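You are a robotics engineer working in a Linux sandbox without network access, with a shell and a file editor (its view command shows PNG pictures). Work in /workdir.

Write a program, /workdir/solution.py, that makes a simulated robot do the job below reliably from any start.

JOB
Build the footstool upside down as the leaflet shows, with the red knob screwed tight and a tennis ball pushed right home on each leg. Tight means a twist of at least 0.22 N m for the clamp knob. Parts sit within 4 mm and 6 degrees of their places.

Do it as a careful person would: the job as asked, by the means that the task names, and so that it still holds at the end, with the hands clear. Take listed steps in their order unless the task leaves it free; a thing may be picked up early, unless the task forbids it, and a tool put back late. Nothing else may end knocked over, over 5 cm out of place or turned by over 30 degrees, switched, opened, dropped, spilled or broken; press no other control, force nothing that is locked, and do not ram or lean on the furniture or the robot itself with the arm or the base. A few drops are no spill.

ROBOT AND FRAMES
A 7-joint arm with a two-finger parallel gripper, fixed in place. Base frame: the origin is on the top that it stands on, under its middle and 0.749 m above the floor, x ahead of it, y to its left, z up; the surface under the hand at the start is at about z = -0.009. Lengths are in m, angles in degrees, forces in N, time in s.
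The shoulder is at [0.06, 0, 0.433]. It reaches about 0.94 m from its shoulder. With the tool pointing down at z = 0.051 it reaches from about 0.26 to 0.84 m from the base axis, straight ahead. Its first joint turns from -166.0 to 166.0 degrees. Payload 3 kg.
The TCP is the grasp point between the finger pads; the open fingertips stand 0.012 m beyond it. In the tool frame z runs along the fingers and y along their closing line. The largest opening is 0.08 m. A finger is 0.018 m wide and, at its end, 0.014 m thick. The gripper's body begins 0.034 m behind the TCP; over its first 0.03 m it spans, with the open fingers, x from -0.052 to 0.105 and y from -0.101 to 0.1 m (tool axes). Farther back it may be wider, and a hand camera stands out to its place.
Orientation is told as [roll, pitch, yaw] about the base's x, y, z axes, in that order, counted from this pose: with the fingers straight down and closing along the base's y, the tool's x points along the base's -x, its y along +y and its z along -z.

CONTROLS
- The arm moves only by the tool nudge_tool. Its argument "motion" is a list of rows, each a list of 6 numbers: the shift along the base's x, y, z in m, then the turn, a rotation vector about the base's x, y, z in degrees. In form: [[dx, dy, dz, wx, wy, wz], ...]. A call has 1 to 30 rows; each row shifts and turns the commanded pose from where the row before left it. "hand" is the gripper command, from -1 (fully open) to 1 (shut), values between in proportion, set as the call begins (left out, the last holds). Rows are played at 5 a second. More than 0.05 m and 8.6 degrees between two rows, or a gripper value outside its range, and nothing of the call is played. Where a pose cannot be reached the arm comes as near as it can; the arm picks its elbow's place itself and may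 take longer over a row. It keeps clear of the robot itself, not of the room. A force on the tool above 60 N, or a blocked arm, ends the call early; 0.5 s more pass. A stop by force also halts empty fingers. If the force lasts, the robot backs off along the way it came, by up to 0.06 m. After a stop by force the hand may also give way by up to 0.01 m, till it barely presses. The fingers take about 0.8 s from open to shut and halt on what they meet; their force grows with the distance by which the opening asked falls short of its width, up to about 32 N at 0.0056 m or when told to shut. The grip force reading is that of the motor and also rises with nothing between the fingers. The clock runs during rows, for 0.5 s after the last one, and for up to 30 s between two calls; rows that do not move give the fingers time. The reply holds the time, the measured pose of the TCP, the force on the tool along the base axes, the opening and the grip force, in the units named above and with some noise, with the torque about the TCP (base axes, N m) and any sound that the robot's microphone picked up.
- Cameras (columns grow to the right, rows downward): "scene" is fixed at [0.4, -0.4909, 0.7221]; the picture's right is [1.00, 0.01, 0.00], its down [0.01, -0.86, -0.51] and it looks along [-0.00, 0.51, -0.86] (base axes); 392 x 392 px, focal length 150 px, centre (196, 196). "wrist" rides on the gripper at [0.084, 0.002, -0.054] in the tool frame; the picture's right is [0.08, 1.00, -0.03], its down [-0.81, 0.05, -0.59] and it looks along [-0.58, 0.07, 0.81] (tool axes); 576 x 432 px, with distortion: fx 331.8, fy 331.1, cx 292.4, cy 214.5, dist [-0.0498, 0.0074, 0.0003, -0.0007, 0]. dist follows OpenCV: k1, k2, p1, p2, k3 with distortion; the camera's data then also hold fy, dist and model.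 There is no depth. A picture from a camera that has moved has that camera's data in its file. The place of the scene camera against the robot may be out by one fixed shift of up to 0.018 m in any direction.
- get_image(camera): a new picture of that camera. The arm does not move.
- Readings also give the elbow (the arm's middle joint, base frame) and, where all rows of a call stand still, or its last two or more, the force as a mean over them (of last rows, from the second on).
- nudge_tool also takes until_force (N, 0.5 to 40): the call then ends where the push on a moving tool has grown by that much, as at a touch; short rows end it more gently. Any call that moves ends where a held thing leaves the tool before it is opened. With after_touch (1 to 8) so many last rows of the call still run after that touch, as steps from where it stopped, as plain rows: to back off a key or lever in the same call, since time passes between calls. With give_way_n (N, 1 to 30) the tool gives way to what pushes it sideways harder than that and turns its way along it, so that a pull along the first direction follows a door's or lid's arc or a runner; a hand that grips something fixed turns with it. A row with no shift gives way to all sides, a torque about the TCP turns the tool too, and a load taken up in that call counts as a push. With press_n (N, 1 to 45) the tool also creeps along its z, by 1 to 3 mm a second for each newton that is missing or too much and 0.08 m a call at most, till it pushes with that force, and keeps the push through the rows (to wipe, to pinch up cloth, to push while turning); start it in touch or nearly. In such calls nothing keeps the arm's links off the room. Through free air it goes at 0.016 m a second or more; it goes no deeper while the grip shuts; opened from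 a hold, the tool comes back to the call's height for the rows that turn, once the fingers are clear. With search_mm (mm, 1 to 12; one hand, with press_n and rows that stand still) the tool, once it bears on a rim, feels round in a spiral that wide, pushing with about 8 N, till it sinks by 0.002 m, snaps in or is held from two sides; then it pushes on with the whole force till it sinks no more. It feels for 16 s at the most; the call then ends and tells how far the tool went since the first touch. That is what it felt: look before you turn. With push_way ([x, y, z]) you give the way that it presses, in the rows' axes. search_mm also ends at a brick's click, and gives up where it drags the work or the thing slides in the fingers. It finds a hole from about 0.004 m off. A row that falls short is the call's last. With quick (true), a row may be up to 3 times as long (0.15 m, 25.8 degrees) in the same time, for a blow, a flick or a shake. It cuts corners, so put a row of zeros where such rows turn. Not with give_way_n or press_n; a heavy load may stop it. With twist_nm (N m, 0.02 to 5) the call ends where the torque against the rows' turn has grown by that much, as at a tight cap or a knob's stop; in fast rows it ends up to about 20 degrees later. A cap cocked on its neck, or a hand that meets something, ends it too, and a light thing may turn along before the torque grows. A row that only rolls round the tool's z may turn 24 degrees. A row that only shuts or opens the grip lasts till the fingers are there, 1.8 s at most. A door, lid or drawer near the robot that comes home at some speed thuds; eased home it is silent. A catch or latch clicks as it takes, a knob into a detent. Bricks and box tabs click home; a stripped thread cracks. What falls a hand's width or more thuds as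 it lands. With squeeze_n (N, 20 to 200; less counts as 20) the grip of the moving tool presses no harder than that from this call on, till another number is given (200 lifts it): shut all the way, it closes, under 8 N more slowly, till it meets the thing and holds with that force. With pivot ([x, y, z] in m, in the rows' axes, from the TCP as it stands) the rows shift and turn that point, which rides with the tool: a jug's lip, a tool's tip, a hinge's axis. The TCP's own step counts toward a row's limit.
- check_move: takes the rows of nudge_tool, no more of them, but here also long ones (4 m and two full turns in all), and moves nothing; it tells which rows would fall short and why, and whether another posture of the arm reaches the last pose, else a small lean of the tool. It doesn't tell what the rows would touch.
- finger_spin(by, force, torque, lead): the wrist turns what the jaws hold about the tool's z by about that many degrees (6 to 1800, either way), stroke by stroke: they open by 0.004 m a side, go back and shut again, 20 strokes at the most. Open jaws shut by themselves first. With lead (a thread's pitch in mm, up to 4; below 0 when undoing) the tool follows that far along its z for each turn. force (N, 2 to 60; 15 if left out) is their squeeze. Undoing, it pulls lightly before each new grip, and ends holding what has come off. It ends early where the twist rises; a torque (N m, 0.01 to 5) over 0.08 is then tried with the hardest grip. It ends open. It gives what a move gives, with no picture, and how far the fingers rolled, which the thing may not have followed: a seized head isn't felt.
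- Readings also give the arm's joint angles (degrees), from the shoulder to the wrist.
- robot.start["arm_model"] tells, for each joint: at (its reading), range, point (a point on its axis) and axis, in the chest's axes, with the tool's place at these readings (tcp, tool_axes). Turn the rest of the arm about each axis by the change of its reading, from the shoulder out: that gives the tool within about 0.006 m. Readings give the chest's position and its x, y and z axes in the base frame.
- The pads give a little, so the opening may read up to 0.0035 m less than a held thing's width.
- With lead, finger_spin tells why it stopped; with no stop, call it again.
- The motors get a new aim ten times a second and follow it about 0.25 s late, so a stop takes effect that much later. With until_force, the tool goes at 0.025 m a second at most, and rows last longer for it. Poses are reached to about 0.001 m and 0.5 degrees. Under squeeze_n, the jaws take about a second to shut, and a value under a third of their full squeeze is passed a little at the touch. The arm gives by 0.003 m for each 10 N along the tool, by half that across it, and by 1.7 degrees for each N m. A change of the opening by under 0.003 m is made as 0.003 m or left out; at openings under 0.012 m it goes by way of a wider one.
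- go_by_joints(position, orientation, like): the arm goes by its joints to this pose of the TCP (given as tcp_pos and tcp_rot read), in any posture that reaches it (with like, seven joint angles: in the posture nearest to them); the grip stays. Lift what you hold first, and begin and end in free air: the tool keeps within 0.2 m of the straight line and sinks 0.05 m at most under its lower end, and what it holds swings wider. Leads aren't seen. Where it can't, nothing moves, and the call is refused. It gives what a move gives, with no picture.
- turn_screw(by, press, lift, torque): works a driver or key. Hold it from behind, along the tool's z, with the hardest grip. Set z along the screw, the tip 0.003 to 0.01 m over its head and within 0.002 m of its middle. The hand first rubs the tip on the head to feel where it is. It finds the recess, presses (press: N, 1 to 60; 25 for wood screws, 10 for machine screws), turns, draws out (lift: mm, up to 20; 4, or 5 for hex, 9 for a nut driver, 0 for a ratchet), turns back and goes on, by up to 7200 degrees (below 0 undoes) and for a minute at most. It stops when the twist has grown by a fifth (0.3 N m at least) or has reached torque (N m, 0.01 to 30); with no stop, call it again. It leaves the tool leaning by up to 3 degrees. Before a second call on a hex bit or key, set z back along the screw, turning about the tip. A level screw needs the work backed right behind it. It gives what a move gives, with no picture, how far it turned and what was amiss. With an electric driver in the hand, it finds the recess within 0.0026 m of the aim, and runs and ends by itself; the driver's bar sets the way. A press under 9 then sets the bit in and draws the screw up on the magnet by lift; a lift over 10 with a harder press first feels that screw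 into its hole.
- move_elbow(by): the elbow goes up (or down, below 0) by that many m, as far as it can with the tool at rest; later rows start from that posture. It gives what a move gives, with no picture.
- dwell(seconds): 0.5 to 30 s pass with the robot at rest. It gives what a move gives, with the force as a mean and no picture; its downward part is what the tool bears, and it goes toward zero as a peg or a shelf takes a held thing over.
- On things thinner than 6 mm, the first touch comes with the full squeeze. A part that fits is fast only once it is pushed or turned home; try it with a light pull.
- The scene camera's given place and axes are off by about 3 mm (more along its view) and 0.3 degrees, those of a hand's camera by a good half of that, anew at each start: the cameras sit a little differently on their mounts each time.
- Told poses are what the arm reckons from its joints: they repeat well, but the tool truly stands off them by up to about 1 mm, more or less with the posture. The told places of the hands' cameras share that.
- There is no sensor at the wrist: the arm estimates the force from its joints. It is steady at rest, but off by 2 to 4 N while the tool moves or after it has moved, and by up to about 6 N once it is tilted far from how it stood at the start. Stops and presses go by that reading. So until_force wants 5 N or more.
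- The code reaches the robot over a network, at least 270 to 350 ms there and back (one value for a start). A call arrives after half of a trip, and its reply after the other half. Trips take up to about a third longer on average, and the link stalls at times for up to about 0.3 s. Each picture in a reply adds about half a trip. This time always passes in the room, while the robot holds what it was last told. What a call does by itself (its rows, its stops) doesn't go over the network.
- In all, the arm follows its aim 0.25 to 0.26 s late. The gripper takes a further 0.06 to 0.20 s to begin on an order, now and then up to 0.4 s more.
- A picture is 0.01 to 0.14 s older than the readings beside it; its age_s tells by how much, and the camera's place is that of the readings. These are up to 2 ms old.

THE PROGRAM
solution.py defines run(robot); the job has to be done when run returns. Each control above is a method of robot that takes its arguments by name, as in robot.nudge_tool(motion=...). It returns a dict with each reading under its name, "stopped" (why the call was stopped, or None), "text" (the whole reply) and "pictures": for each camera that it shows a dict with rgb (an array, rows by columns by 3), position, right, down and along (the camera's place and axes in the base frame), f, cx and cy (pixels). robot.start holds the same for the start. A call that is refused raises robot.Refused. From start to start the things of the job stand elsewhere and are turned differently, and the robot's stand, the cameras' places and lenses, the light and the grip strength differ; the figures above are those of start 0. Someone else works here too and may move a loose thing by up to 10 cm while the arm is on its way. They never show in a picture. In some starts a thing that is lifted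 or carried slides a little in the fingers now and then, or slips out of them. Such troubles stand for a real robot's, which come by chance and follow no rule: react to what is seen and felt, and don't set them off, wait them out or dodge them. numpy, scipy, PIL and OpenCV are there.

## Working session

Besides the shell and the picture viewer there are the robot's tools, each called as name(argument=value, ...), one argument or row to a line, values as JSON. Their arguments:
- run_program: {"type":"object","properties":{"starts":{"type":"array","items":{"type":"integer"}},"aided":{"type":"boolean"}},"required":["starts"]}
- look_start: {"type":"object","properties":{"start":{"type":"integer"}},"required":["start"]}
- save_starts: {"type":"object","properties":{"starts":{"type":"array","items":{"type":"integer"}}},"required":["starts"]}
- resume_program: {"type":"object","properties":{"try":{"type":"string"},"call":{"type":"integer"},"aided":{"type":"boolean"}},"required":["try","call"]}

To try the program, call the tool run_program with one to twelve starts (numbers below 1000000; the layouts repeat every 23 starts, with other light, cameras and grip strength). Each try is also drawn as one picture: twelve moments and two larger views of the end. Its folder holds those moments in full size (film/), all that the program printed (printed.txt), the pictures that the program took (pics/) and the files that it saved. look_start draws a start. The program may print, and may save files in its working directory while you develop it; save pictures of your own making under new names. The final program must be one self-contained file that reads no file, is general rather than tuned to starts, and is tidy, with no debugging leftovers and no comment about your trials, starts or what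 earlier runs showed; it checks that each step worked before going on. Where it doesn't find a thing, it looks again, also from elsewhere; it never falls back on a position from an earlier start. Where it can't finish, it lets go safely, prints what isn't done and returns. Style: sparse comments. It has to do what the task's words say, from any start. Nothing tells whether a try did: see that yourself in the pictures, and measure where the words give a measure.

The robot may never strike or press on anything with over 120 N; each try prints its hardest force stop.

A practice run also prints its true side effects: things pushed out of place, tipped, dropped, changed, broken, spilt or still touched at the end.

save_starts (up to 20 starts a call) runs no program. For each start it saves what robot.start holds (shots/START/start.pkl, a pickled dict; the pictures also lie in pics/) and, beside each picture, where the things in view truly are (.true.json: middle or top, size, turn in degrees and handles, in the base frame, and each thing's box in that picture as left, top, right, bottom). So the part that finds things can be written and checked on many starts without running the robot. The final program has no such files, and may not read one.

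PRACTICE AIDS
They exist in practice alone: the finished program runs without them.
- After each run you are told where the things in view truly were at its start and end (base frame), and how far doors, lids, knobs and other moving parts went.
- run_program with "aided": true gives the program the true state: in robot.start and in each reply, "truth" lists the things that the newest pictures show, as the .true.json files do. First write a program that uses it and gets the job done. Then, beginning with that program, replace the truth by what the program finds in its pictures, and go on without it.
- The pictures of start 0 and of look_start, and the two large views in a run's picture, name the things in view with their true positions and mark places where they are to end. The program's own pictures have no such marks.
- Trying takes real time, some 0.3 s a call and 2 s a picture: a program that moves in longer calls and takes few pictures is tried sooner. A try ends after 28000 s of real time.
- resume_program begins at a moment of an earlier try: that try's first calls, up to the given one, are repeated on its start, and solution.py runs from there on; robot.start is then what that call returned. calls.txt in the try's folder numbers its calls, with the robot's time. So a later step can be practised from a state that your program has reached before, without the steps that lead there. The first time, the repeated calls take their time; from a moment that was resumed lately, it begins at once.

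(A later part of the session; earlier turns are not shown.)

```bash
cd /workdir; sed -n 1,520p solution.py
```

```text
"""Builds the footstool upside down: four legs, the cross brace, the clamp knob, four tennis balls."""
from contextlib import suppress
from dataclasses import dataclass, field, replace
from functools import cached_property
from itertools import product

import cv2
import numpy as np
from scipy.linalg import block_diag
from scipy.spatial.transform import Rotation

UP = np.array([0.0, 0.0, 1.0])
DOWN = np.diag([-1.0, 1.0, -1.0])


# ---------------------------------------------------------------- geometry

def norm(v):
    return np.linalg.norm(v, axis=-1)


def unit(v):
    return v / np.maximum(norm(v), 1e-12)[..., None]


def dot(a, b):
    return np.sum(a * b, -1)


def apart(a, b):
    """Distance as seen from above."""
    return norm((a - b)[..., :2])


def at_height(p, z):
    return np.array([p[0], p[1], z])


def heading(v):
    return np.degrees(np.arctan2(v[..., 1], v[..., 0]))


def between(a, b):
    return np.degrees(np.arccos(np.clip(dot(a, b), -1, 1)))


def turn(axis, degrees):
    a = np.radians(degrees)
    i, j = (axis + 1) % 3, (axis + 2) % 3
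    m = np.zeros(np.shape(a) + (3, 3))
    m[..., axis, axis] = 1
    m[..., i, i] = m[..., j, j] = np.cos(a)
    m[..., j, i] = np.sin(a)
    m[..., i, j] = -np.sin(a)
    return m


def rotation(vector):
    return Rotation.from_rotvec(vector).as_matrix()


def turned(a, b):
    """The rotation vector, in degrees, from axes a to axes b."""
    return Rotation.from_matrix(b @ np.swapaxes(a, -1, -2)).as_rotvec(degrees=True)


def swing(a, b):
    """The shortest rotation that takes direction a to direction b."""
    return rotation(unit(np.cross(a, b) + [1e-9, 0, 0]) * np.radians(between(a, b))[..., None])


def attitude(yaw, pitch):
    """Tool axes for a yaw and a lean about the closing line."""
    return turn(2, yaw) @ turn(1, pitch) @ DOWN


def circle(radius, z=0.0, count=48, start=0.0):
    return turn(2, start + np.arange(count) * 360 / count) @ np.array([radius, 0, z])


def sphere(count):
    """Evenly spread directions."""
    i = np.arange(count)
    return turn(2, 137.508 * i) @ turn(1, np.degrees(np.arccos(1 - 2 * i / (count - 1)))) @ UP


def batches(array, size):
    return [array[i:i + size] for i in range(0, len(array), size)]


def combinations(*axes):
    return [a.ravel() for a in np.meshgrid(*axes, indexing='ij')]


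# ---------------------------------------------------------------- the parts, at scale 1, from the middle of their feet

SOCKETS = circle(0.0884, count=4, start=45)
SEAT_RADIUS, SEAT_TOP, SOCKET_FLOOR, SOCKET_RIM, ROD_TOP = 0.13, 0.02, 0.023, 0.053, 0.132
LEG_LENGTH, LEG_SHOULDER, LEG_WIDTH = 0.154, 0.082, 0.0236
BRACE_HEIGHT, RING_HEIGHT, RING_WIDTH = 0.015, 0.008, 0.032
KNOB_HEIGHT = 0.022
BALL_RADIUS, BALL_MIDDLE = 0.0312, 0.0285
TRAY_FLOOR, TRAY_WALL = 0.004, 0.009
HOLDERS = {'cup': (0.024, 0.018), 'peg': (0.016, 0.008)}  # height and radius; legs and balls come in these
LEAFLET = np.array([0.203, 0.093, 0.256])  # half width, half depth, height; it leans back toward +y


def lathe(*profile):
    return np.vstack([circle(radius, z) for radius, z in profile])


def block(xs, ys, zs):
    return np.stack(combinations(xs, ys, zs), -1)


def brace_pieces():
    section = block([0.01, 0.017], [0], [RING_HEIGHT])
    ring = [np.vstack([section @ turn(2, a + step).T for step in (0, 10, 20)]) for a in range(0, 360, 20)]
    arm = block([0, 0.075], [-0.0085, 0.0085], [0.0065])
    return ([lathe((0.012, 0.007), (0.012, BRACE_HEIGHT))] + [arm @ turn(2, heading(s)).T for s in SOCKETS]
            + [piece + s for s in SOCKETS for piece in ring])


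# Each outline is that of a union of convex pieces. The seat is known by its sockets' flanges.
PIECES = {
    'seat': [circle(0.026, SOCKET_FLOOR) + s for s in SOCKETS],
    'leg': [lathe((0.0108, 0), (LEG_WIDTH / 2, 0.002), (LEG_WIDTH / 2, LEG_SHOULDER)),
            lathe((0.009, LEG_SHOULDER), (0.009, 0.1503), (0.0065, LEG_LENGTH))],
    'brace': brace_pieces(),
    'knob': [lathe((0.0164, 0.006), (0.0164, 0.019), (0.013, KNOB_HEIGHT)), lathe((0.008, 0), (0.008, 0.006))],
    'ball': [lathe(*[(BALL_RADIUS * np.sin(a), BALL_RADIUS * np.cos(a)) for a in np.linspace(0, np.pi, 25)])],
}
# Pieces that hide what is behind them, but give no clear outline.
SCREENS = {
    'cup': [lathe((0.016, 0), (0.016, 0.024))],
    'seat': [lathe((0.016, SEAT_TOP), (0.016, SOCKET_RIM)) + s for s in SOCKETS]
    + [lathe((0.004, SEAT_TOP), (0.004, ROD_TOP))],
}
# Round-ended rods (from, to, radius) that cover a part as an obstacle.
RODS = {
    'seat': [(s + UP * SEAT_TOP, s + UP * 0.042, 0.018) for s in SOCKETS] + [(UP * SEAT_TOP, UP * 0.128, 0.005)],
    'leg': [(UP * 0.01, UP * 0.144, 0.011)],
    'brace': [(1.06 * s + UP * 0.006, -1.06 * s + UP * 0.006, 0.011) for s in SOCKETS[:2]],
    'knob': [(UP * 0.012, UP * 0.012, 0.017)],
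    'ball': [(UP * 0, UP * 0, 0.032)],
}
MIDDLE = {'seat': SEAT_TOP, 'leg': LEG_LENGTH / 2, 'brace': BRACE_HEIGHT / 2, 'knob': KNOB_HEIGHT / 2, 'ball': 0.0}


@dataclass(eq=False)
class Thing:
    """A part's pose. A ball counts from its centre, with its hole toward -z."""
    kind: str
    p: np.ndarray
    rot: np.ndarray = field(default_factory=lambda: np.eye(3))
    scale: float = 1.0
    support: float = 0.0

    def place(self, points):
        return self.p + self.scale * np.asarray(points) @ self.rot.T

    @property
    def axis(self):
        return self.rot[:, 2]

    @property
    def tilt(self):
        return between(self.axis, UP)

    @property
    def middle(self):
        return self.place(UP * MIDDLE[self.kind])

    @property
    def hull(self):
        return self.place(np.vstack([*PIECES[self.kind], np.zeros(3)]))

    def moved(self, rot, shift):
        return replace(self, p=rot @ self.p + shift, rot=rot @ self.rot)

    def varied(self, change):
        return replace(self, p=self.p + change[:3], rot=rotation(change[3:6]) @ self.rot, scale=self.scale + change[6])


def best(things):
    return max(things, key=lambda thing: thing.support, default=None)


# ---------------------------------------------------------------- measuring in pictures

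FINGER = [block([-0.011, 0.011], [-0.001, 0.016], [-0.013, 0.013]),
          np.vstack([block([-0.011, 0.011], [0, 0.017], [0.012]), block([-0.013, 0.013], [0, 0.029], [-0.025, -0.04])])]


class View:
    """A picture of the wrist camera. All views share `flaws`, the errors of the camera's mount and of joints 2 to 6."""

    def __init__(self, picture, tcp, tool, gap, q, flaws):
        self.rgb = cv2.GaussianBlur(np.asarray(picture['rgb'], np.float32), (0, 0), 0.7)
        self.size = np.array(self.rgb.shape[1::-1])
        self.told_eye = np.array(picture['position'], float)
        axes = np.array([picture['right'], picture['down'], picture['along']], float).T
        self.told_axes = Rotation.from_matrix(axes).as_matrix()
        self.focal = np.array([picture['f'], picture.get('fy', picture['f'])])
        self.centre = np.array([picture['cx'], picture['cy']]) - 0.5
        self.distortion = picture.get('dist', np.zeros(5))
        self.tcp, self.tool, self.flaws = tcp, tool, flaws
        self.fingers = [tcp + ((f + [0, gap / 2, 0]) * [1, side, 1]) @ tool.T for f in FINGER for side in (-1, 1)]
        places, tools, _ = forward(q + 0.01 * np.vstack([np.zeros(7), np.eye(7)[1:6]]))
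        pins = turned(tools[0], tools[1:]) / 0.01
        swings = np.stack([np.cross(pins, self.told_eye - tcp), pins], 1) @ self.told_axes
        self.effects = np.vstack([np.eye(6), swings.reshape(5, 6)])  # of each flaw on the camera, with the TCP as told
        self.strays = (places[1:] - places[0]) / np.radians(0.01)  # of the TCP; they count only while calibrating

    @property
    def eye(self):
        return self.told_eye + self.told_axes @ (self.flaws @ self.effects)[:3]

    def pixels(self, points, change=np.zeros(11)):
        off = (self.flaws + change) @ self.effects
        c = ((points - (self.told_eye + change[6:] @ self.strays)) @ self.told_axes - off[:3]) @ rotation(off[3:])
        x, y = (c[..., i] / np.maximum(c[..., 2], 0.01) for i in (0, 1))
        k1, k2, p1, p2, k3 = self.distortion
        r = np.minimum(x * x + y * y, 2.0)
        gain = 1 + r * (k1 + r * (k2 + r * k3)) + 2 * (p1 * y + p2 * x)
        return np.stack([x * gain + p2 * r, y * gain + p1 * r], -1) * self.focal + self.centre

    def mask(self, pieces, margin=0):
        mask = np.zeros(self.rgb.shape[:2], np.uint8)
        for piece in pieces:
            cv2.fillConvexPoly(mask, cv2.convexHull(np.round(self.pixels(piece)).astype(np.int32)), 1)
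        return cv2.dilate(mask, np.ones((2 * margin + 1,) * 2, np.uint8)) > 0

    @cached_property
    def blind(self):
        blind = self.mask(self.fingers, 4)
        blind[:3] = blind[-3:] = blind[:, :3] = blind[:, -3:] = True
        return blind

    @cached_property
    def cues(self):
        """For each kind a picture that is higher by about 1 or more on such a thing than around it."""
        light = np.log(self.rgb + 10)
        r, g, b = np.moveaxis(light, -1, 0)
        metal = (light.min(-1) - 0.6 * light.max(-1)) / 0.25
        detail = np.abs(b - cv2.GaussianBlur(b, (0, 0), 3))
        felt = (g - b - 1.5 * np.maximum(r - g, 0) - 1.5 * np.maximum(g - r - 0.15, 0)) / 0.35
        cues = {'felt': felt, 'ball': felt + g / 0.35, 'glare': 5 * np.maximum(light.max(-1) - 5.38, 0),
                'knob': (r - g - 0.5 * np.abs(g - b)) / 0.3,
                'leg': (0.4 * light.min(-1) - 1.1 * light.max(-1) - np.maximum(2.5 * (g - r), r - g)) / 0.4,
                'leaflet': np.minimum(light.min(-1) - np.maximum(light.max(-1), np.median(r) - 0.4), -0.15) / 0.2,
                'print': np.minimum(cv2.GaussianBlur(np.minimum(detail, 0.2), (0, 0), 8) / 0.08, 1),
                'brace': metal, 'seat': metal}
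        return {name: cue.astype(np.float16) for name, cue in cues.items()}

    def nearest(self, image, uv):
        i = np.clip(np.round(uv), 0, self.size - 1).astype(int)
        return image[i[..., 1], i[..., 0]]

    def screened(self, things):
        screens = [t.place(piece) for t in things if t.kind != 'seat' for piece in PIECES.get(t.kind, ())]
        screens += [t.place(piece) for t in things for piece in SCREENS.get(t.kind, ())]
        return self.blind | self.mask(screens, 2)

    def outline(self, thing, others=()):
        """Points on the thing's unhidden outline, and their outward normals in the picture."""
        pieces = [thing.place(piece) for piece in PIECES[thing.kind]]
        points, normals = [], []
        for piece in pieces:
            uv = self.pixels(piece)
            order = cv2.convexHull(uv.astype(np.float32), returnPoints=False)[:, 0]
            order = np.append(order, order[0])
            sides = np.diff(uv[order], axis=0)
            run = np.append(0, np.cumsum(norm(sides)))
            stations = np.arange(min(1.5, run[-1] / 2), run[-1], 3.0)
            points.append(np.stack([np.interp(stations, run, c) for c in piece[order].T], -1))
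            normals.append(unit(sides[np.searchsorted(run, stations) - 1])[:, ::-1] * [1, -1])
        points, normals = np.vstack(points), np.vstack(normals)
        uv = self.pixels(points)
        hidden = self.nearest(self.screened([*others] + [thing] * (thing.kind == 'seat')), uv)
        hidden |= self.nearest(self.mask(pieces), uv + 2 * normals)
        return points[~hidden], normals[~hidden]

    def edges(self, kind, uv, normals, reach):
        """For each point, how far along its normal an edge of that kind of thing lies (NaN: nowhere)."""
        steps = np.arange(-reach - 3, reach + 3.1, 0.5)
        where = (uv[:, None] + steps[:, None] * normals[:, None]).astype(np.float32)
        colour, cue = (cv2.remap(image, where, None, cv2.INTER_CUBIC, borderMode=cv2.BORDER_REPLICATE)
                       for image in (self.rgb, self.cues[kind].astype(np.float32)))
        slope = norm(colour[:, 7:-5] - colour[:, 5:-7])
        total = np.cumsum(cue, 1)
        fall = (total[:, 5:-7] - total[:, :-12] - total[:, 11:-1] + total[:, 6:-6]) / 5
        before, here, after = slope[:, :-2], slope[:, 1:-1], slope[:, 2:]
        steps, fall = steps[7:-7], fall[:, 1:-1]
        merit = np.sqrt(here) * np.minimum(fall, 1.5) * np.exp(-(steps / reach) ** 2)
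        merit *= (here >= before) & (here > after) & (here > 3) & (fall > 0.2)
        peak = steps + 0.25 * (after - before) / np.maximum(2 * here - before - after, 1e-6)
        return np.where(merit.max(1) > 0, peak[np.arange(len(uv)), merit.argmax(1)], np.nan)


def leeway(across=0.02, height=0.0, lean=0.0, yaw=0.0, scale=0.0):
    """Rows of likely changes to a thing: shift, turn and scale."""
    return np.diag([across, across, height, *np.radians([lean, lean, yaw]), scale])


def fit(guess, views, freedom, others=(), reach=0.006, calibrate=False):
    """Moves the guess till its outline lies on the pictures' edges; `support` is the share of it that does."""
    flaws, swell = slice(7, -1), -1  # blur makes an outline look a little wider or narrower all round
    free = block_diag(freedom, calibrate * np.diag([0.002] * 2 + [0.003] * 4 + [0.002] * 5), 0.5)
    free = free[free.any(1)]
    x = np.zeros(len(free))
    support = 0.0
    for narrowing in (1, 1, 0.6, 0.35, 0.2, 0):
        thing = guess.varied(x @ free)
        matches, wanted = [], 0
        for view in views:
            points, normals = view.outline(thing, others)
            if len(points) < 8:
                continue
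            uv = view.pixels(points, (x @ free)[flaws])
            width = np.clip(round(narrowing * reach * view.focal[0] / norm(thing.middle - view.eye)), 3, 30)
            offsets = view.edges(thing.kind, uv, normals, width)
            ok = np.isfinite(offsets)
            local = (points[ok] - thing.p) @ thing.rot / thing.scale
            matches.append((view, local, normals[ok], dot(uv, normals)[ok] + offsets[ok], np.full(ok.sum(), width / 4)))
            wanted += len(points)
        if sum(len(match[1]) for match in matches) < 10:
            return replace(guess, support=0.0)

        def misses(x):
            change = x @ free
            trial = guess.varied(change)
            return np.concatenate([dot(view.pixels(trial.place(local), change[flaws]), normals) + change[swell] - goal
                                   for view, local, normals, goal, _ in matches])

        tolerance = np.concatenate([match[4] for match in matches])
        miss = misses(x)
        slopes = np.stack([misses(x + 1e-3 * e) - miss for e in np.eye(len(x))], -1) / 1e-3
        for _ in range(6):
            weighted = slopes.T * 0.25 / (1 + (miss / tolerance) ** 2)
            step = np.linalg.solve(weighted @ slopes + np.eye(len(x)), -weighted @ miss - x)
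            x, miss = x + step, miss + slopes @ step
        support = np.sum(np.abs(miss) < 1.3) / wanted
    views[0].flaws += (x @ free)[flaws]
    return replace(guess.varied(x @ free), support=support)


# ---------------------------------------------------------------- finding things

GRID = 0.004


def contrast(kind, views, places, probes):
    """Mean cue step from the inner to the outer probe points round each place, over the views that show them."""
    total, count = np.zeros(len(places)), np.zeros(len(places))
    for view, batch in product(views, batches(np.arange(len(places)), 10000)):
        shown = batch[~view.nearest(view.blind, view.pixels(places[batch]))]
        if not len(shown):
            continue
        here = places[shown, None]
        inner, outer = (view.pixels(here + offsets) for offsets in probes(unit(here - view.eye)))
        valid = ~(view.nearest(view.blind, inner) | view.nearest(view.blind, outer))
        step = view.nearest(view.cues[kind], inner) - view.nearest(view.cues[kind], outer)
        total[shown] += np.mean(np.clip(step.astype(float), -1, 1) * valid, 1)
        count[shown] += np.mean(valid, 1)
    return total / (count + 0.06 * len(views))


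def average(cue, views, points, least=1, screens=()):
    """Mean of cue(view) over the last axis of points and over the views that show them."""
    total = count = 0
    for view in views:
        uv = view.pixels(points)
        shown = ~view.nearest(view.screened(screens), uv)
        total, count = total + np.sum(view.nearest(cue(view), uv) * shown, -1, float), count + np.sum(shown, -1)
    return total / np.maximum(count, least)


def flat_probes(inner, outer):
    return lambda sight: (circle(inner, count=8), circle(outer, count=8))


def round_probes(inner, outer):
    def probes(sight):
        side = unit(np.cross(sight, [1.0, 0.0, 0.0]))
        ring = circle(1, count=10)
        ring = ring[:, :1] * side + ring[:, 1:2] * np.cross(sight, side)
        return inner * ring, outer * ring
    return probes


def rod_probes(axis):
    def probes(sight):
        side = unit(np.cross(sight, axis))
        stations = np.linspace(-0.045, 0.07, 6)[:, None] * axis
        beyond = stations[-1] + 0.018 * np.cross(side, sight)
        return (np.vstack([stations, stations, stations[-1], stations[-1]]),
                np.concatenate([stations + 0.017 * side, stations - 0.017 * side, beyond, beyond], 1))
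    return probes


PROBES = {'seat': flat_probes(0.02, 0.034), 'brace': flat_probes(0.0135, 0.023), 'leg': rod_probes(UP),
          'knob': round_probes(0.009, 0.024), 'ball': round_probes(0.022, 0.038)}


def patch(centre, radius, z, step=GRID):
    steps = np.arange(-radius, radius + step / 2, step)
    return block(centre[0] + steps, centre[1] + steps, [z]), len(steps)


def peaks(score, places, spacing, count, least):
    score, found = score.copy(), []
    while len(found) < count and score.max() > least:
        found.append(score.argmax())
        score[apart(places, places[found[-1]]) < spacing] = -1
    return found


def candidates(kind, views, centre, radius, floor, scale):
    """Likely poses of upright things of a kind that stand at about that height, best first."""
    height = {'seat': SOCKET_FLOOR, 'brace': 0.008, 'leg': LEG_LENGTH / 2, 'knob': 0.015, 'ball': BALL_MIDDLE}[kind]
    places, side = patch(centre, radius, floor + height * scale)
    score = contrast(kind, views, places, PROBES[kind])
    yaw = np.zeros(len(places))
    if kind in ('seat', 'brace'):
        rings, score = score.reshape(side, side), np.zeros(len(places))
        for angle in range(0, 90, 3):
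            shifts = np.round(-scale * SOCKETS @ turn(2, -angle) / GRID).astype(int)[:, :2]
            corners = np.array([np.roll(rings, shift, (0, 1)).ravel() for shift in shifts])
            square = (corners.min(0) + corners.mean(0)) / 2
            yaw[square > score] = angle
            score = np.maximum(score, square)
    feet = places if kind == 'ball' else places - UP * height * scale
    return [Thing(kind, feet[i], turn(2, yaw[i]), scale, score[i]) for i in peaks(score, places, 0.024, 14, 0.3)]


def find_leaflet(views, seat, balls):
    """The leaflet faces the balls and the seat; it is known by its colourless paper against the table."""
    edge = np.vstack([block(np.linspace(-0.8, 0.8, 8), [-1], [0]), block([-0.8, 0, 0.8], [1], [0]),
                      block([-1, 1], [-0.7, 0, 0.7], [0]), block([-1, 1], [-0.5], [0.3]), block([-1, 1], [0], [0.6])])
    rims = edge * LEAFLET + np.array([-0.015, 0.02])[:, None, None] * np.trunc(edge)
    face = np.vstack([block(np.linspace(-0.7, 0.7, 5), [1.6 * z - 1], [z]) for z in (0.25, 0.5, 0.75)]) * LEAFLET

    def likeliest(centre, radius, step, yaw):
        rot = turn(2, yaw)
        places = patch(centre, radius, seat.p[2], step)[0]
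        to_seat, to_balls = (seat.p - places) @ rot, (balls - places) @ rot
        places = places[(np.abs(to_seat[:, 1] + 0.25) < 0.13) & (apart(to_balls, [0, -0.27, 0]) < 0.13)]
        if not len(places):
            return Thing('leaflet', centre)
        score = contrast('leaflet', views, places, lambda sight: rims @ rot.T)
        score *= np.minimum(average(lambda view: view.cues['print'], views, places[:, None] + face @ rot.T), 0.7) ** 2
        return Thing('leaflet', places[score.argmax()], rot, support=score.max())

    rough = best(likeliest(balls, 0.4, 0.014, yaw) for yaw in range(0, 360, 6))
    return best(likeliest(rough.p, 0.02, 0.005, heading(rough.rot[:, 0]) + yaw) for yaw in range(-6, 7, 2))


SURE = {'seat': 0.8, 'leg': 0.65, 'brace': 0.7, 'knob': 0.75, 'ball': 0.65}
COLOUR = {'leg': lambda view: view.cues['leg'] > -8.8,
          'knob': lambda view: view.cues['knob'] + view.cues['glare'] / 2 > 1.2,
          'ball': lambda view: view.cues['felt'] + view.cues['glare'] > 1.2}


def coloured(thing, views, screens):
    """Share of the thing's middle, over two or more views, that has the colour of its kind."""
    if thing.kind not in COLOUR:
        return 1.0
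    a, b, radius = RODS[thing.kind][0]
    points = thing.place(np.linspace(a, b, 12) + circle(radius * (0.33 if thing.kind == 'leg' else 0.6), count=12))
    return average(COLOUR[thing.kind], views, points, 2 * len(points), screens)


def tumbled(kind, views, centre, radius, table, scale):
    """Likely poses of things of a kind that lie anyhow. The brace may have been caught by the legs."""
    heights = np.arange(0.01, 0.2 if kind == 'brace' else 0.07, 0.008)
    places = np.vstack([patch(centre, radius if z < 0.07 else 0.18, table + z, 0.005)[0] for z in heights])
    if kind == 'brace':
        rings = places[peaks(contrast(kind, views, places, PROBES[kind]), places, 0.024, 14, 0.25)]
        a, b, c = (rings[i] for i in combinations(*[np.arange(len(rings))] * 3))
        normals = unit(np.cross(b - a, c - b))
        sides = np.array([norm(b - a), norm(c - b), norm(c - a) / np.sqrt(2)]) - scale * norm(SOCKETS[0] - SOCKETS[1])
        squares = np.flatnonzero((np.abs(sides).max(0) < 0.01) & (normals[:, 2] > 0.7))
        rots = np.stack([unit(b - a), np.cross(normals, unit(b - a)), normals], -1)
        return [Thing(kind, (a[i] + c[i]) / 2 - 0.007 * normals[i], rots[i], scale) for i in squares]
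    places = np.vstack([p[average(COLOUR[kind], views, p[:, None], 2) > 0.6] for p in batches(places, 100000)])
    if not len(places):
        return []
    if kind == 'leg':
        axes = np.vstack([circle(np.cos(a), np.sin(a), 30)[:15] for a in (0, 0.22, -0.22)])
        scores = np.array([contrast(kind, views, places, rod_probes(axis)) for axis in axes])
        poses = [(places[i], sign * axes[scores[:, i].argmax()])
                 for i in peaks(scores.max(0), places, 0.012, 24, 0.25) for sign in (1, -1)]
    else:
        poses = [(places[i], axis) for i in peaks(contrast(kind, views, places, PROBES[kind]), places, 0.03, 5, 0.3)
                 for axis in (sphere(16) if kind == 'knob' else [UP])]
    return [Thing(kind, p - scale * MIDDLE[kind] * axis, swing(UP, axis), scale) for p, axis in poses]


def bore_shown(knob, views):
    """Near 1 if the dark bore shows where the knob's underside faces a camera, near -1 if it does not."""
    votes = []
    for view in views:
        if dot(unit(knob.p - view.eye), knob.axis) > 0.5:
            bore, rim = (view.nearest(view.rgb[..., 0], view.pixels(knob.place(circle(r)))) for r in (0.002, 0.007))
            votes.append(1 if bore.min() < 0.6 * np.median(rim) else -1)
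    return sum(votes) / max(len(votes), 1)


def with_hub(brace, views, others):
    """Turns the brace's pose over if its dark bore opens flush with the arms instead of on top of the hub."""
    raised, flush = (average(lambda view: view.cues['brace'], views, brace.place(circle(0.003, z)), screens=others)
                     for z in (BRACE_HEIGHT, RING_HEIGHT))
    if flush > raised - 0.3:
        return brace
    return replace(brace, p=brace.place(UP * RING_HEIGHT), rot=brace.rot @ turn(0, 180))


def with_hole(ball, views, others):
    """Turns the ball's pose till its seam and its hole lie where the pictures show them."""
```

```bash
cd /workdir; sed -n 520,1030p solution.py
```

```text
    """Turns the ball's pose till its seam and its hole lie where the pictures show them."""
    skin, bare, dark, seam = sphere(6000), [], [], []
    for view in views:
        points = ball.p + ball.scale * BALL_RADIUS * skin
        uv = view.pixels(points)
        shown = (dot(skin, unit(view.eye - points)) > 0.4) & ~view.nearest(view.screened(others), uv)
        if shown.sum() > 100:
            colour = view.nearest(view.rgb, uv[shown])
            plain = view.nearest(cv2.medianBlur(view.rgb.astype('u1'), 9), uv[shown])
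            bare.append(skin[shown][::8])
            dark.append((colour[:, 1] < 0.35 * np.percentile(colour[:, 1], 70))[::8])
            seam.append(skin[shown][np.argsort((plain[:, 2] + 30.0) / (colour[:, 2] + 30))[:shown.sum() // 20]])
    if not seam:
        return ball
    bare, dark, seam = np.vstack(bare), np.concatenate(dark), np.vstack(seam)

    def match(rots, width):
        x, y, z = np.moveaxis(seam @ rots, -1, 0)
        on_seam = np.exp(-((x * y + 0.067 * z - 0.217 * z ** 3) / width) ** 2).sum(1)
        return on_seam + (rots[:, :, 2] @ bare.T < -0.93) @ (4.0 * dark - 2)

    rots = (swing(UP, sphere(500))[:, None] @ turn(2, np.arange(0, 180, 10))).reshape(-1, 3, 3)
    for width in (0.1, 0.05, 0.03):
        score = np.concatenate([match(batch, width) for batch in batches(rots, 500)])
        ball = replace(ball, rot=rots[score.argmax()])
        rots = rotation(block(*[np.linspace(-width, width, 7)] * 3)) @ ball.rot
    return ball if ball.tilt > 10 else replace(ball, rot=np.eye(3))


def detect(kind, views, centre, radius, table, scale, known=(), anyhow=False):
    """The things of a kind round that place, other than the known ones, surest first."""
    guesses = [(guess, leeway(height=0.002, yaw=5 * (kind == 'brace')), 0.05)
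               for floor in [0.75 * TRAY_FLOOR] + [SEAT_TOP] * anyhow
               for guess in candidates(kind, views, centre, radius, table + floor, scale)]
    if anyhow:
        freedom = leeway(height=0.01, lean=20 * (kind != 'ball'), yaw=20 * (kind != 'ball'))
        guesses += [(guess, freedom, 0.0) for guess in tumbled(kind, views, centre, radius, table, scale)]
    fits = []
    for guess, freedom, favour in guesses:
        if coloured(guess, views, known) > 0.5:
            cups = [Thing('cup', guess.p)] * (kind == 'leg' and favour > 0)
            thing = fit(guess, views, freedom, [*known, *cups], reach=0.006 if kind == 'knob' else 0.01)
            fits.append((thing.support + favour + (kind == 'knob' and 0.2 * bore_shown(thing, views)), thing))
    found = []
    for _, thing in sorted(fits, key=lambda pair: -pair[0]):
        taken = any(distance(thing.middle) < RODS[kind][0][2] / 2
                    for other in (*known, *found) for distance in solids(other))
        if thing.support > SURE[kind] and coloured(thing, views, known) > 0.6 and not taken:
            found.append(thing)
    return found


# ---------------------------------------------------------------- the arm's postures and ways

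SHOULDER = np.array([0.06, 0.0, 0.433])
UPPER, CRANK, FORE, WRIST, TOOL = 0.316, 0.0825, 0.384, 0.088, 0.207
LIMITS = np.array([[-164, 164], [-99, 99], [-164, 164], [34, 174], [-164, 164], [-33, 179], [-209, 119]], float)
TWISTS = np.array([0, *np.outer([8, 18, 30, 45, 60, 75, 90, 105], [1, -1]).ravel()])
FINGERTIP, PALM, WIDE = 0.012, 0.034, 0.08


def outward(p):
    return unit((p - SHOULDER) * [1, 1, 0])


def forward(q):
    """TCP, tool axes, and the centres of balls that cover the forearm and the elbow."""
    upper = turn(2, q[..., 0]) @ turn(1, q[..., 1]) @ turn(2, q[..., 2])
    fore = upper @ turn(1, q[..., 3])
    hand = fore @ turn(2, q[..., 4]) @ turn(1, q[..., 5])
    elbow = SHOULDER + upper @ [CRANK, 0, UPPER]
    wrist = elbow + fore @ [-CRANK, 0, FORE]
    links = [wrist - d * fore[..., 2] for d in (0, 0.2, 0.26, 0.32)]
    links += [wrist - d * fore[..., 2] + 0.07 * hand[..., 1] for d in (0, 0.07, 0.14)]
    links += [elbow + d * fore[..., 1] for d in (-0.05, 0.05)]
    return wrist + hand @ [-WRIST, 0, TOOL], hand @ turn(2, q[..., 6]), np.stack(links, -2)


def inverse(tcp, tool, twist):
    """Joint angles for a pose, and how far the elbow swings out, with the wrist set `twist` round the tool's axis."""
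    def angle(u, v, axis):
        return np.degrees(np.arctan2(dot(np.cross(u, v), axis), dot(u, v)))

    def lean(own, other, length):
        return np.arccos((own ** 2 + reach ** 2 - other ** 2) / (2 * own * reach)) + np.arctan2(CRANK, length)

    z = tool[..., 2]
    hub = tcp - TOOL * z - SHOULDER
    a, b = np.hypot(UPPER, CRANK), np.hypot(FORE, CRANK)
    twist = np.radians(twist)[..., None]
    pin = unit(np.cross(z, np.cross(np.cross(UP, hub), z)))
    pin = np.cos(twist) * pin + np.sin(twist) * np.cross(z, pin)
    wrist = hub + WRIST * np.cross(pin, z)
    reach, line = np.clip(norm(wrist), 0.1, a + b - 1e-6)[..., None], unit(wrist)
    left = unit(np.cross(UP, line))
    over = np.cross(line, left)
    leans = lean(a, b, UPPER), -lean(b, a, FORE)
    u, v, w = (dot(pin, axis)[..., None] for axis in (over, left, line))
    swivel = np.arctan2(u, v) + np.arcsin(np.clip(w / np.tan(leans[1]) / np.hypot(u, v), -1, 1))
    hinge = np.cos(swivel) * left + np.sin(swivel) * over
    upper, fore = (np.cos(x) * line + np.sin(x) * np.cross(line, hinge) for x in leans)
    first = unit(np.cross(UP, upper) + 1e-9 * hinge)
    first *= np.sign(dot(first, hinge))[..., None]
    return np.stack([angle(np.array([0.0, 1.0, 0.0]), first, UP), angle(UP, upper, first), angle(first, hinge, upper),
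                     angle(upper, fore, hinge) % 360, angle(hinge, pin, fore), angle(fore, z, pin),
                     (angle(pin, tool[..., 1], z) + 225) % 360 - 225], -1), np.degrees(swivel[..., 0])


# Balls (x, y, z, radius) in the tool frame that cover the gripper's body and its camera.
BODY = np.array([(x, y, -0.049, 0.015) for x in (-0.01, 0.01) for y in np.linspace(-0.087, 0.087, 9)]
                + [(0, y, -0.08, 0.032) for y in np.linspace(-0.075, 0.075, 5)]
                + [(0.093, 0, -0.068, 0.03), (0.065, 0, -0.1, 0.025)]
                + [(-0.035, y, -0.085, 0.025) for y in (-0.05, 0, 0.05)]
                + [(0, 0, z, 0.052) for z in (-0.13, -0.18, -0.24)])


def body_clearance(tcp, tools, obstacles):
    centres = tcp[:, None] + BODY[:, :3] @ np.swapaxes(tools, 1, 2)
    return np.min([(distance(centres) - BODY[:, 3]).min(1) for distance in obstacles], 0)


def fingertips(gap):
    return block([-0.009, 0.009], [-gap / 2 - 0.012, gap / 2 + 0.012], [FINGERTIP])


def depth(points, tools):
    """How far below the TCP these points of the tool frame reach."""
    return -(tools[:, 2] @ points.T).min(1)


def hand_shape(gap, *held):
    """Balls that cover the whole hand and what it holds."""
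    finger = ((0.007, 0.003, 0.009), (0.01, -0.012, 0.011), (0.014, -0.027, 0.013))
    balls = [(0, side * (gap / 2 + y), z, r) for side in (-1, 1) for y, z, r in finger]
    for thing in held:
        for a, b, r in RODS[thing.kind]:
            balls += [(*p, r) for p in thing.place(np.linspace(a, b, 1 + int(norm(b - a) / 0.02)))]
    return np.vstack([BODY, balls])


def rod(a, b, radius):
    def distance(p):
        along = np.clip((p - a) @ (b - a) / max(dot(b - a, b - a), 1e-9), 0, 1)
        return norm(p - a - along[..., None] * (b - a)) - radius
    return distance


def box(centre, half, rot=np.eye(3)):
    def distance(p):
        d = np.abs((p - centre) @ rot) - half
        return norm(np.maximum(d, 0)) + np.minimum(d.max(-1), 0)
    return distance


def ground(z):
    return lambda p: p[..., 2] - z


def drum(top, radius):
    return lambda p: np.maximum(apart(p, top) - radius, p[..., 2] - top[2])


def solids(thing):
    """Distance functions of a thing as an obstacle."""
    if thing.kind == 'leaflet':
        return [box(thing.place([0, -0.019, 0.128]), [0.215, 0.01, 0.155], thing.rot @ turn(0, -30)),
                box(thing.place([0, 0.04, 0.08]), [0.18, 0.055, 0.08], thing.rot)]
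    if thing.kind in HOLDERS:
        return [drum(thing.p + UP * HOLDERS[thing.kind][0], HOLDERS[thing.kind][1])]
    rods = [rod(thing.place(a), thing.place(b), r) for a, b, r in RODS[thing.kind]]
    return rods + [drum(thing.middle, SEAT_RADIUS * thing.scale)] * (thing.kind == 'seat')


STAND = [drum(at_height(SHOULDER, 0.5), 0.1), drum(np.array([-0.165, 0.175, 2.0]), 0.04),
         box([-0.025, 0.04, 0.05], [0.178, 0.178, 0.05])]


def clearance(q, shape, obstacles):
    tcp, tool, links = forward(q)
    centres = np.concatenate([tcp[..., None, :] + shape[:, :3] @ np.swapaxes(tool, -1, -2), links], -2)
    radii = np.append(shape[:, 3], np.full(links.shape[-2], 0.06))
    return np.min([(distance(centres) - radii).min(-1) for distance in obstacles], 0)


def postures(ways, tools, shape, obstacles, now, room=0.0):
    """For each way (TCP places under one attitude) the cost of its best posture, and that posture at its start."""
    tcp = ways[:, None] + np.zeros((len(TWISTS), 1, 1))
    tool = np.broadcast_to(tools[:, None, None], tcp.shape + (3,))
    q, swivel = inverse(tcp, tool, TWISTS[:, None])
    swivel = np.abs(swivel).max(2)
    reached, axes, _ = forward(q)
    slack = np.minimum(q - LIMITS[:, 0], LIMITS[:, 1] - q).min((2, 3))
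    ok = (norm(reached - tcp).max(2) < 5e-4) & (np.abs(axes - tool).max((2, 3, 4)) < 4e-3) & (slack > 1.5)
    ok &= np.abs(np.diff(q, axis=2)).max((2, 3), initial=0) < 45
    ok &= swivel < 50
    clear = np.full(ok.shape, -1.0)
    clear[ok] = clearance(q[ok], shape, obstacles).min(-1) - room
    cost = swivel / 10 + np.abs(TWISTS) / 100 + np.maximum(12 - slack, 0) / 2 + np.maximum(0.02 - clear, 0) * 600
    cost += np.abs(q[:, :, 0] - now).max(-1) / 100
    cost[clear < -0.002] = np.inf
    return cost.min(1), q[np.arange(len(q)), cost.argmin(1), 0]


def route(start, goal, shape, obstacles):
    """Postures to pass through: the direct way if it is clear, else the lowest detour that is; None if none is."""
    def crowding(a, b):
        share = np.linspace(0, 1, 40)
        clear = clearance(a + share[:, None] * (b - a), shape, obstacles)
        wanted = np.minimum(0.029, np.minimum(clear[0] + 0.1 * share, clear[-1] + 0.1 * (1 - share))) - 0.004
        blocked = clear.min() < min(clear[0], clear[-1], 0.008) - 0.004
        return np.inf if blocked else 2000 * np.max(wanted - clear, initial=0)

    def ascents(q):
        tcp, tool, _ = forward(q)
        lifts = np.outer([0.025, 0.05, 0.08, 0.12, 0.17, 0.23], UP)
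        if apart(tcp, SHOULDER) < 0.32:  # the elbow cannot fold enough to rise straight up here
            lifts = np.vstack([lifts + slant * lifts[:, 2:] * outward(tcp) for slant in (0, 1.2, 0.6)])
        cost, vias = postures(tcp + lifts[:, None], np.tile(tool, (len(lifts), 1, 1)), shape, obstacles, q)
        ways = [[q]] + [[q, via] for via in vias[np.isfinite(cost)]]
        high = np.array([heading(tcp - SHOULDER), -5, 0, 115, 0, 70, q[6]])
        ways += [ways[-1] + [via] for via in (ways[-1][-1] - 12 * np.eye(7)[1], (ways[-1][-1] + high) / 2, high)]
        heights = [forward(np.array(way))[0][:, 2].max() for way in ways]
        return [(0.3 * len(way) + 30 * z * z + sum(map(crowding, way, way[1:])) / 4, way)
                for way, z in zip(ways, heights)]

    least, stops = np.inf, None
    pairs = sorted(product(ascents(start), ascents(goal)), key=lambda pair: pair[0][0] + pair[1][0])
    for (up, first), (down, last) in pairs:
        cost = up + down + (up + down < least and crowding(first[-1], last[-1]))
        if cost < least:
            least, stops = cost, first + last[::-1]
    return stops and [q for a, b in zip(stops, stops[1:]) for q in stretches(a, b)]


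def stretches(a, b):
    """Splits a move by joints into parts that each keep near the straight line, so that the arm takes no other way."""
    path = forward(np.linspace(a, b, 9))[0]
    if norm(path - np.linspace(path[0], path[-1], 9)).max() < 0.045:
        return [b]
    return stretches(a, (a + b) / 2) + stretches((a + b) / 2, b)


# ---------------------------------------------------------------- the robot

class Setback(Exception):
    """A step did not work; it may be tried again."""


class Arm:
    def __init__(self, robot):
        self.robot = robot
        self.flaws = np.zeros(11)
        self.snapped = False
        self.read(robot.start)
        self.aim = self.tcp, self.tool  # the commanded pose, from which rows count
        first = self.view()
        self.camera = (first.eye - self.tcp) @ self.tool
        self.sight = unit(first.told_axes @ [0, -0.1, 1]) @ self.tool

    def read(self, reply):
        self.reply = reply
        self.tcp = np.array(reply['tcp_pos'], float)
        self.tool = Rotation.from_euler('xyz', reply['tcp_rot'], degrees=True).as_matrix() @ DOWN
        self.q = np.array(reply['joint angles'], float)
        self.gap = reply['finger_gap']
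        self.load, self.twist = reply['wrist_force'][2], reply['wrist_torque'][2]
        self.snapped |= 'snap' in reply.get('text', '')

    def call(self, control, aim, **arguments):
        """Returns why the call was stopped, if it was."""
        try:
            self.read(getattr(self.robot, control)(**arguments))
        except self.robot.Refused as refusal:
            raise Setback(f'{control} was refused: {refusal}') from refusal
        arrived = norm(self.tcp - aim[0]) < 0.0016 and np.abs(self.tool - aim[1]).max() < 0.012
        self.aim = aim if arrived and not self.reply['stopped'] else (self.tcp, self.tool)
        return self.reply['stopped']

    def view(self):
        picture = self.robot.get_image(camera='wrist')['pictures']['wrist']
        return View(picture, self.tcp, self.tool, self.gap, self.q, self.flaws)

    def move(self, tcp, tool=None, step=0.02, turn_step=6.0, **options):
        tool = self.aim[1] if tool is None else tool
        way = np.append(tcp - self.aim[0], turned(self.aim[1], tool))
        rows = int(np.clip(np.ceil(max(norm(way[:3]) / step, norm(way[3:]) / turn_step)), 1, 30))
        return self.call('nudge_tool', (tcp, tool), motion=[(way / rows).tolist()] * rows, **options)

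    def rise(self, height, **options):
        return self.move(self.aim[0] + height * UP, **options)

    def settle(self, tcp, tool):
        for _ in range(2):
            if norm(tcp - self.aim[0]) > 0.0003 or np.abs(tool - self.aim[1]).max() > 0.002:
                self.move(tcp, tool)

    def hold_still(self, rows, **options):
        return self.call('nudge_tool', self.aim, motion=[[0.0] * 6] * rows, **options)

    def open(self, gap):
        stopped = None
        for _ in range(4):
            if stopped or abs(gap - self.gap) > 0.002:
                stopped = self.hold_still(1, hand=float(1 - 2 * gap / WIDE))

    def shut(self, squeeze):
        return self.hold_still(1, hand=1.0, squeeze_n=squeeze)

    def press(self, force, rows=8):
        return self.hold_still(rows, press_n=force, push_way=[0, 0, -1])

    def go(self, q):
        tcp, tool, _ = forward(q)
        angles = Rotation.from_matrix(tool @ DOWN).as_euler('xyz', degrees=True).tolist()
        return self.call('go_by_joints', (tcp, tool), position=tcp.tolist(), orientation=angles, like=q.tolist())

    def glide(self, q):
        """The same way as `go`, but slowly."""
        tcp, tool, _ = forward(np.linspace(self.q, q, 21))
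        rows = 20 * max(norm(np.diff(tcp, axis=0)).max() / 0.018, norm(turned(tool[:-1], tool[1:])).max() / 6)
        for part in np.array_split(np.linspace(self.q, q, int(rows) + 2)[1:], int(rows) // 20 + 1):
            tcp, tool = (np.concatenate([[now], later]) for now, later in zip(self.aim, forward(part)))
            motion = np.hstack([np.diff(tcp, axis=0), turned(tool[:-1], tool[1:])])
            stopped = self.call('nudge_tool', (tcp[-1], tool[-1]), motion=motion.tolist())
            if not stopped and np.abs(self.q - part[-1])[3:].max() > 6:
                with suppress(Setback):
                    stopped = self.go(part[-1])
            if stopped:
                return stopped
        return None


# ---------------------------------------------------------------- the job

STEPS = [('leg', i) for i in range(4)] + [('brace', 0), ('knob', 0)] + [('ball', i) for i in range(4)]
LEG_TOP = SOCKET_FLOOR + LEG_LENGTH
# Heights on the stool: where a part ends, where it begins to go on, and how far it slides on freely.
HOME = {'leg': SOCKET_FLOOR, 'brace': 0.105, 'knob': 0.12, 'ball': LEG_TOP - 0.024}
ENTRY = {'leg': SOCKET_RIM, 'brace': LEG_TOP, 'knob': ROD_TOP, 'ball': LEG_TOP + BALL_MIDDLE}
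REST = dict(HOME, knob=0.127)
SLACK = {'leg': 0.022, 'brace': 0.012, 'knob': 0.0028, 'ball': 0.043}
PROUD = {'leg': 0.004, 'brace': 0.006, 'knob': 0.013, 'ball': 0.05}
HOVER = {'leg': 0.05, 'brace': 0.03, 'knob': 0.03, 'ball': 0.03}
SQUEEZE = {'leg': 36, 'brace': 36, 'knob': 24, 'ball': 20}
GRIP_HEIGHT = {'leg': 0.128, 'brace': 0.012, 'knob': 0.02, 'ball': 0.0}
GRIP_WIDTH = {'leg': 0.018, 'brace': 0.04, 'knob': 0.031, 'ball': 0.06}
OPENING = {kind: width + 0.02 for kind, width in GRIP_WIDTH.items()}
FREE_TWIST = 0.12  # a knob that takes less is not yet down on the brace


def width_at(thing, point):
    if thing.kind == 'brace' and norm(point - thing.p) > 0.05:
        return RING_WIDTH
    return LEG_WIDTH if thing.kind == 'leg' and norm(point - thing.p) < LEG_SHOULDER else GRIP_WIDTH[thing.kind]


def between_pads(thing):
    """Shutting fingers centre a part and set it square to their closing line."""
    if thing.kind == 'ball':
        return replace(thing, p=thing.p * [1, 0, 1])
    grip, rot = thing.p - dot(thing.p, thing.axis) * thing.axis, swing(thing.axis, unit(thing.axis * [1, 0, 1]))
    return thing.moved(rot, grip * [1, 0, 1] - rot @ grip)


class Job:
    def __init__(self, robot):
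        self.arm = Arm(robot)
        self.seat = self.leaflet = None
        self.loose = []
        self.holders = []
        self.clearings = []  # flat spots from which a part has been taken
        self.misses = []  # place and closing line of grips that came to nothing
        self.placed = []  # steps whose part is on the stool
        self.done = []  # steps whose part is also fast
        self.held = None  # in the tool frame
        self.fallen = False  # the last part reached the stool by slipping out of the fingers
        self.setbacks = 0  # in the present step

    # ---- what is where

    @property
    def table(self):
        return self.seat.p[2] if self.seat else 0.0

    def goal(self, kind, index, height=None):
        spot = SOCKETS[index] * (kind in ('leg', 'ball'))
        return replace(self.seat, kind=kind, p=self.seat.place(spot + UP * (HOME[kind] if height is None else height)))

    def fixtures(self):
        return [t for t in (self.seat, self.leaflet) if t] + [self.goal(*step) for step in self.placed]

    def missing(self, kind):
        return sum(step[0] == kind and step not in self.placed for step in STEPS)

    def obstacles(self, floor=0.0, but=None):
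        floor = self.table + floor if self.leaflet else LEAFLET[2] + 0.02
        things = [t for t in self.fixtures() + self.loose + self.holders if t is not but]
        return STAND + [ground(floor)] + [distance for t in things for distance in solids(t)]

    def in_hand(self):
        return self.held.moved(self.arm.tool, self.arm.tcp)

    def shape(self):
        """The hand as it is now, with room for a held leg to slide down."""
        held = [self.held] if self.held else []
        return hand_shape(self.arm.gap, *held, *[replace(t, p=t.p - 0.02 * t.axis) for t in held if t.kind == 'leg'])

    def lose(self, thing, why):
        below = at_height(thing.middle, self.table + BALL_MIDDLE * (thing.kind == 'ball'))
        self.loose.insert(0, Thing(thing.kind, below))
        raise Setback(f'the {thing.kind} {why}')

    def check_grip(self):
        gone = 'left the tool' in str(self.arm.reply['stopped'])
        if self.held and (gone or self.arm.gap < 0.55 * GRIP_WIDTH[self.held.kind]):
            thing, self.held = self.in_hand(), None
            step = STEPS[len(self.done)]
            if apart(thing.p, self.goal(*step).p) > 0.04:
                self.lose(thing, 'slipped out of the fingers')
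            self.placed.append(step)
            self.fallen = thing.kind != 'knob'
            raise Setback(f'the {thing.kind} slipped out of the fingers above its place')

    def travel(self, q):
        for _ in range(3):
            stops = route(self.arm.q, q, self.shape(), self.obstacles(0.015))
            if stops:
                break
            self.arm.rise(0.06, step=0.01)
        else:
            raise Setback('there is no clear way')
        for stop in stops:
            stopped = self.arm.glide(stop) if self.held else self.arm.go(stop)
            self.check_grip()
            if stopped:
                raise Setback('the arm met something on its way')

    # ---- looking

    def look(self, point, distance=0.3, earlier=()):
        """A view of the point along a free line of sight, at an angle to the earlier views."""
        yaws, pitches = combinations(np.arange(0, 360, 15), np.arange(-40, 51, 10))
        tools = attitude(yaws, pitches)
        sights = tools @ self.arm.sight
        places = point - distance * sights - tools @ self.arm.camera
        cost, q = postures(places[:, None], tools, self.shape(), self.obstacles(), self.arm.q, room=0.015)
        cost += np.abs(pitches) / 10 + np.abs(between(sights, -UP) - 30) / 10
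        cost += 300 * np.maximum(self.table + 0.2 - places[:, 2], 0)
        cost += min(self.setbacks, 3) * np.cos(np.radians(yaws + 137 * self.setbacks))  # another side for each new try
        for view in earlier:
            cost += np.maximum(36 + 8 * len(earlier) - between(sights, unit(point - view.eye)), 0) / 2
        lines = point - sights[:, None] * np.linspace(0.04, distance, 14)[:, None]
        for obstacle in self.obstacles(-1):
            if obstacle(point) > 0.02:
                cost += 8 * (obstacle(lines).min(1) < 0.02)
        if not np.isfinite(cost.min()):
            raise Setback('there is no place to look from')
        self.travel(q[cost.argmin()])
        return self.arm.view()

    def look_round(self, point, distance=0.3, count=2):
        views = []
        for _ in range(count):
            views.append(self.look(point, distance, views))
        return views

    def sweep(self, offset=0):
        """Pictures of everything within reach, from high above."""
        views = []
        for azimuth in np.linspace(-100, 100, 6)[::1 if self.arm.q[0] < 0 else -1] - offset:
            for q in ([azimuth, -28, 0, 122, 0, 100, 0], [azimuth * 0.85, -15, 0, 115, 0, 115, 0]):
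                self.travel(np.array(q, float))
                views.append(self.arm.view())
        return views

    def take_stock(self, views, centre, radius, kinds=tuple(HOME), anyhow=None):
        """Brings the list of loose parts up to date and returns those that the views show."""
        seen = []
        for kind in filter(self.missing, kinds):
            found = detect(kind, views, centre, radius, self.table, self.seat.scale, self.fixtures(), kind == anyhow)
            found = found[:self.missing(kind)]
            if kind == anyhow == 'ball':
                found = [with_hole(t, views, self.fixtures() + [f for f in found if f is not t]) for t in found]
            if kind == anyhow == 'brace':
                found = [with_hub(t, views, self.fixtures()) for t in found]
            unseen = [t for t in self.loose if t.kind == kind and all(apart(t.middle, f.middle) > 0.02 for f in found)]
            unseen.sort(key=lambda t: (t.support == 0, -apart(t.p, centre)))
            self.loose = [t for t in self.loose if t.kind != kind] + (found + unseen)[:self.missing(kind)]
            seen += found
        return seen

    def calibrate(self, seat, views, height=0.01):
        self.arm.flaws[:] = 0
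        return fit(seat, views, leeway(height=height, yaw=5, scale=0.03), reach=0.01, calibrate=True)

    def survey(self):
        self.seat = self.leaflet = None
        self.arm.move(at_height(self.arm.tcp, max(self.arm.tcp[2], 0.43)), step=0.04)
        views = []
        for offset in (0, 20):
            views += self.sweep(offset)
            guesses = candidates('seat', views, SHOULDER + [0.2, 0, 0], 0.9, 0.0, 1.0)[:4]
            seat = best(self.calibrate(guess, views) for guess in guesses)
            if seat and seat.support > SURE['seat']:
                self.seat = self.calibrate(seat, views)
                balls = [t.p for t in self.take_stock(views, self.seat.p, 0.55, ('leg', 'ball')) if t.kind == 'ball']
                if balls:
                    break
        else:
            raise Setback('the seat or the balls are nowhere to be seen')
        views += self.look_round(np.median(balls, 0), 0.65)
```

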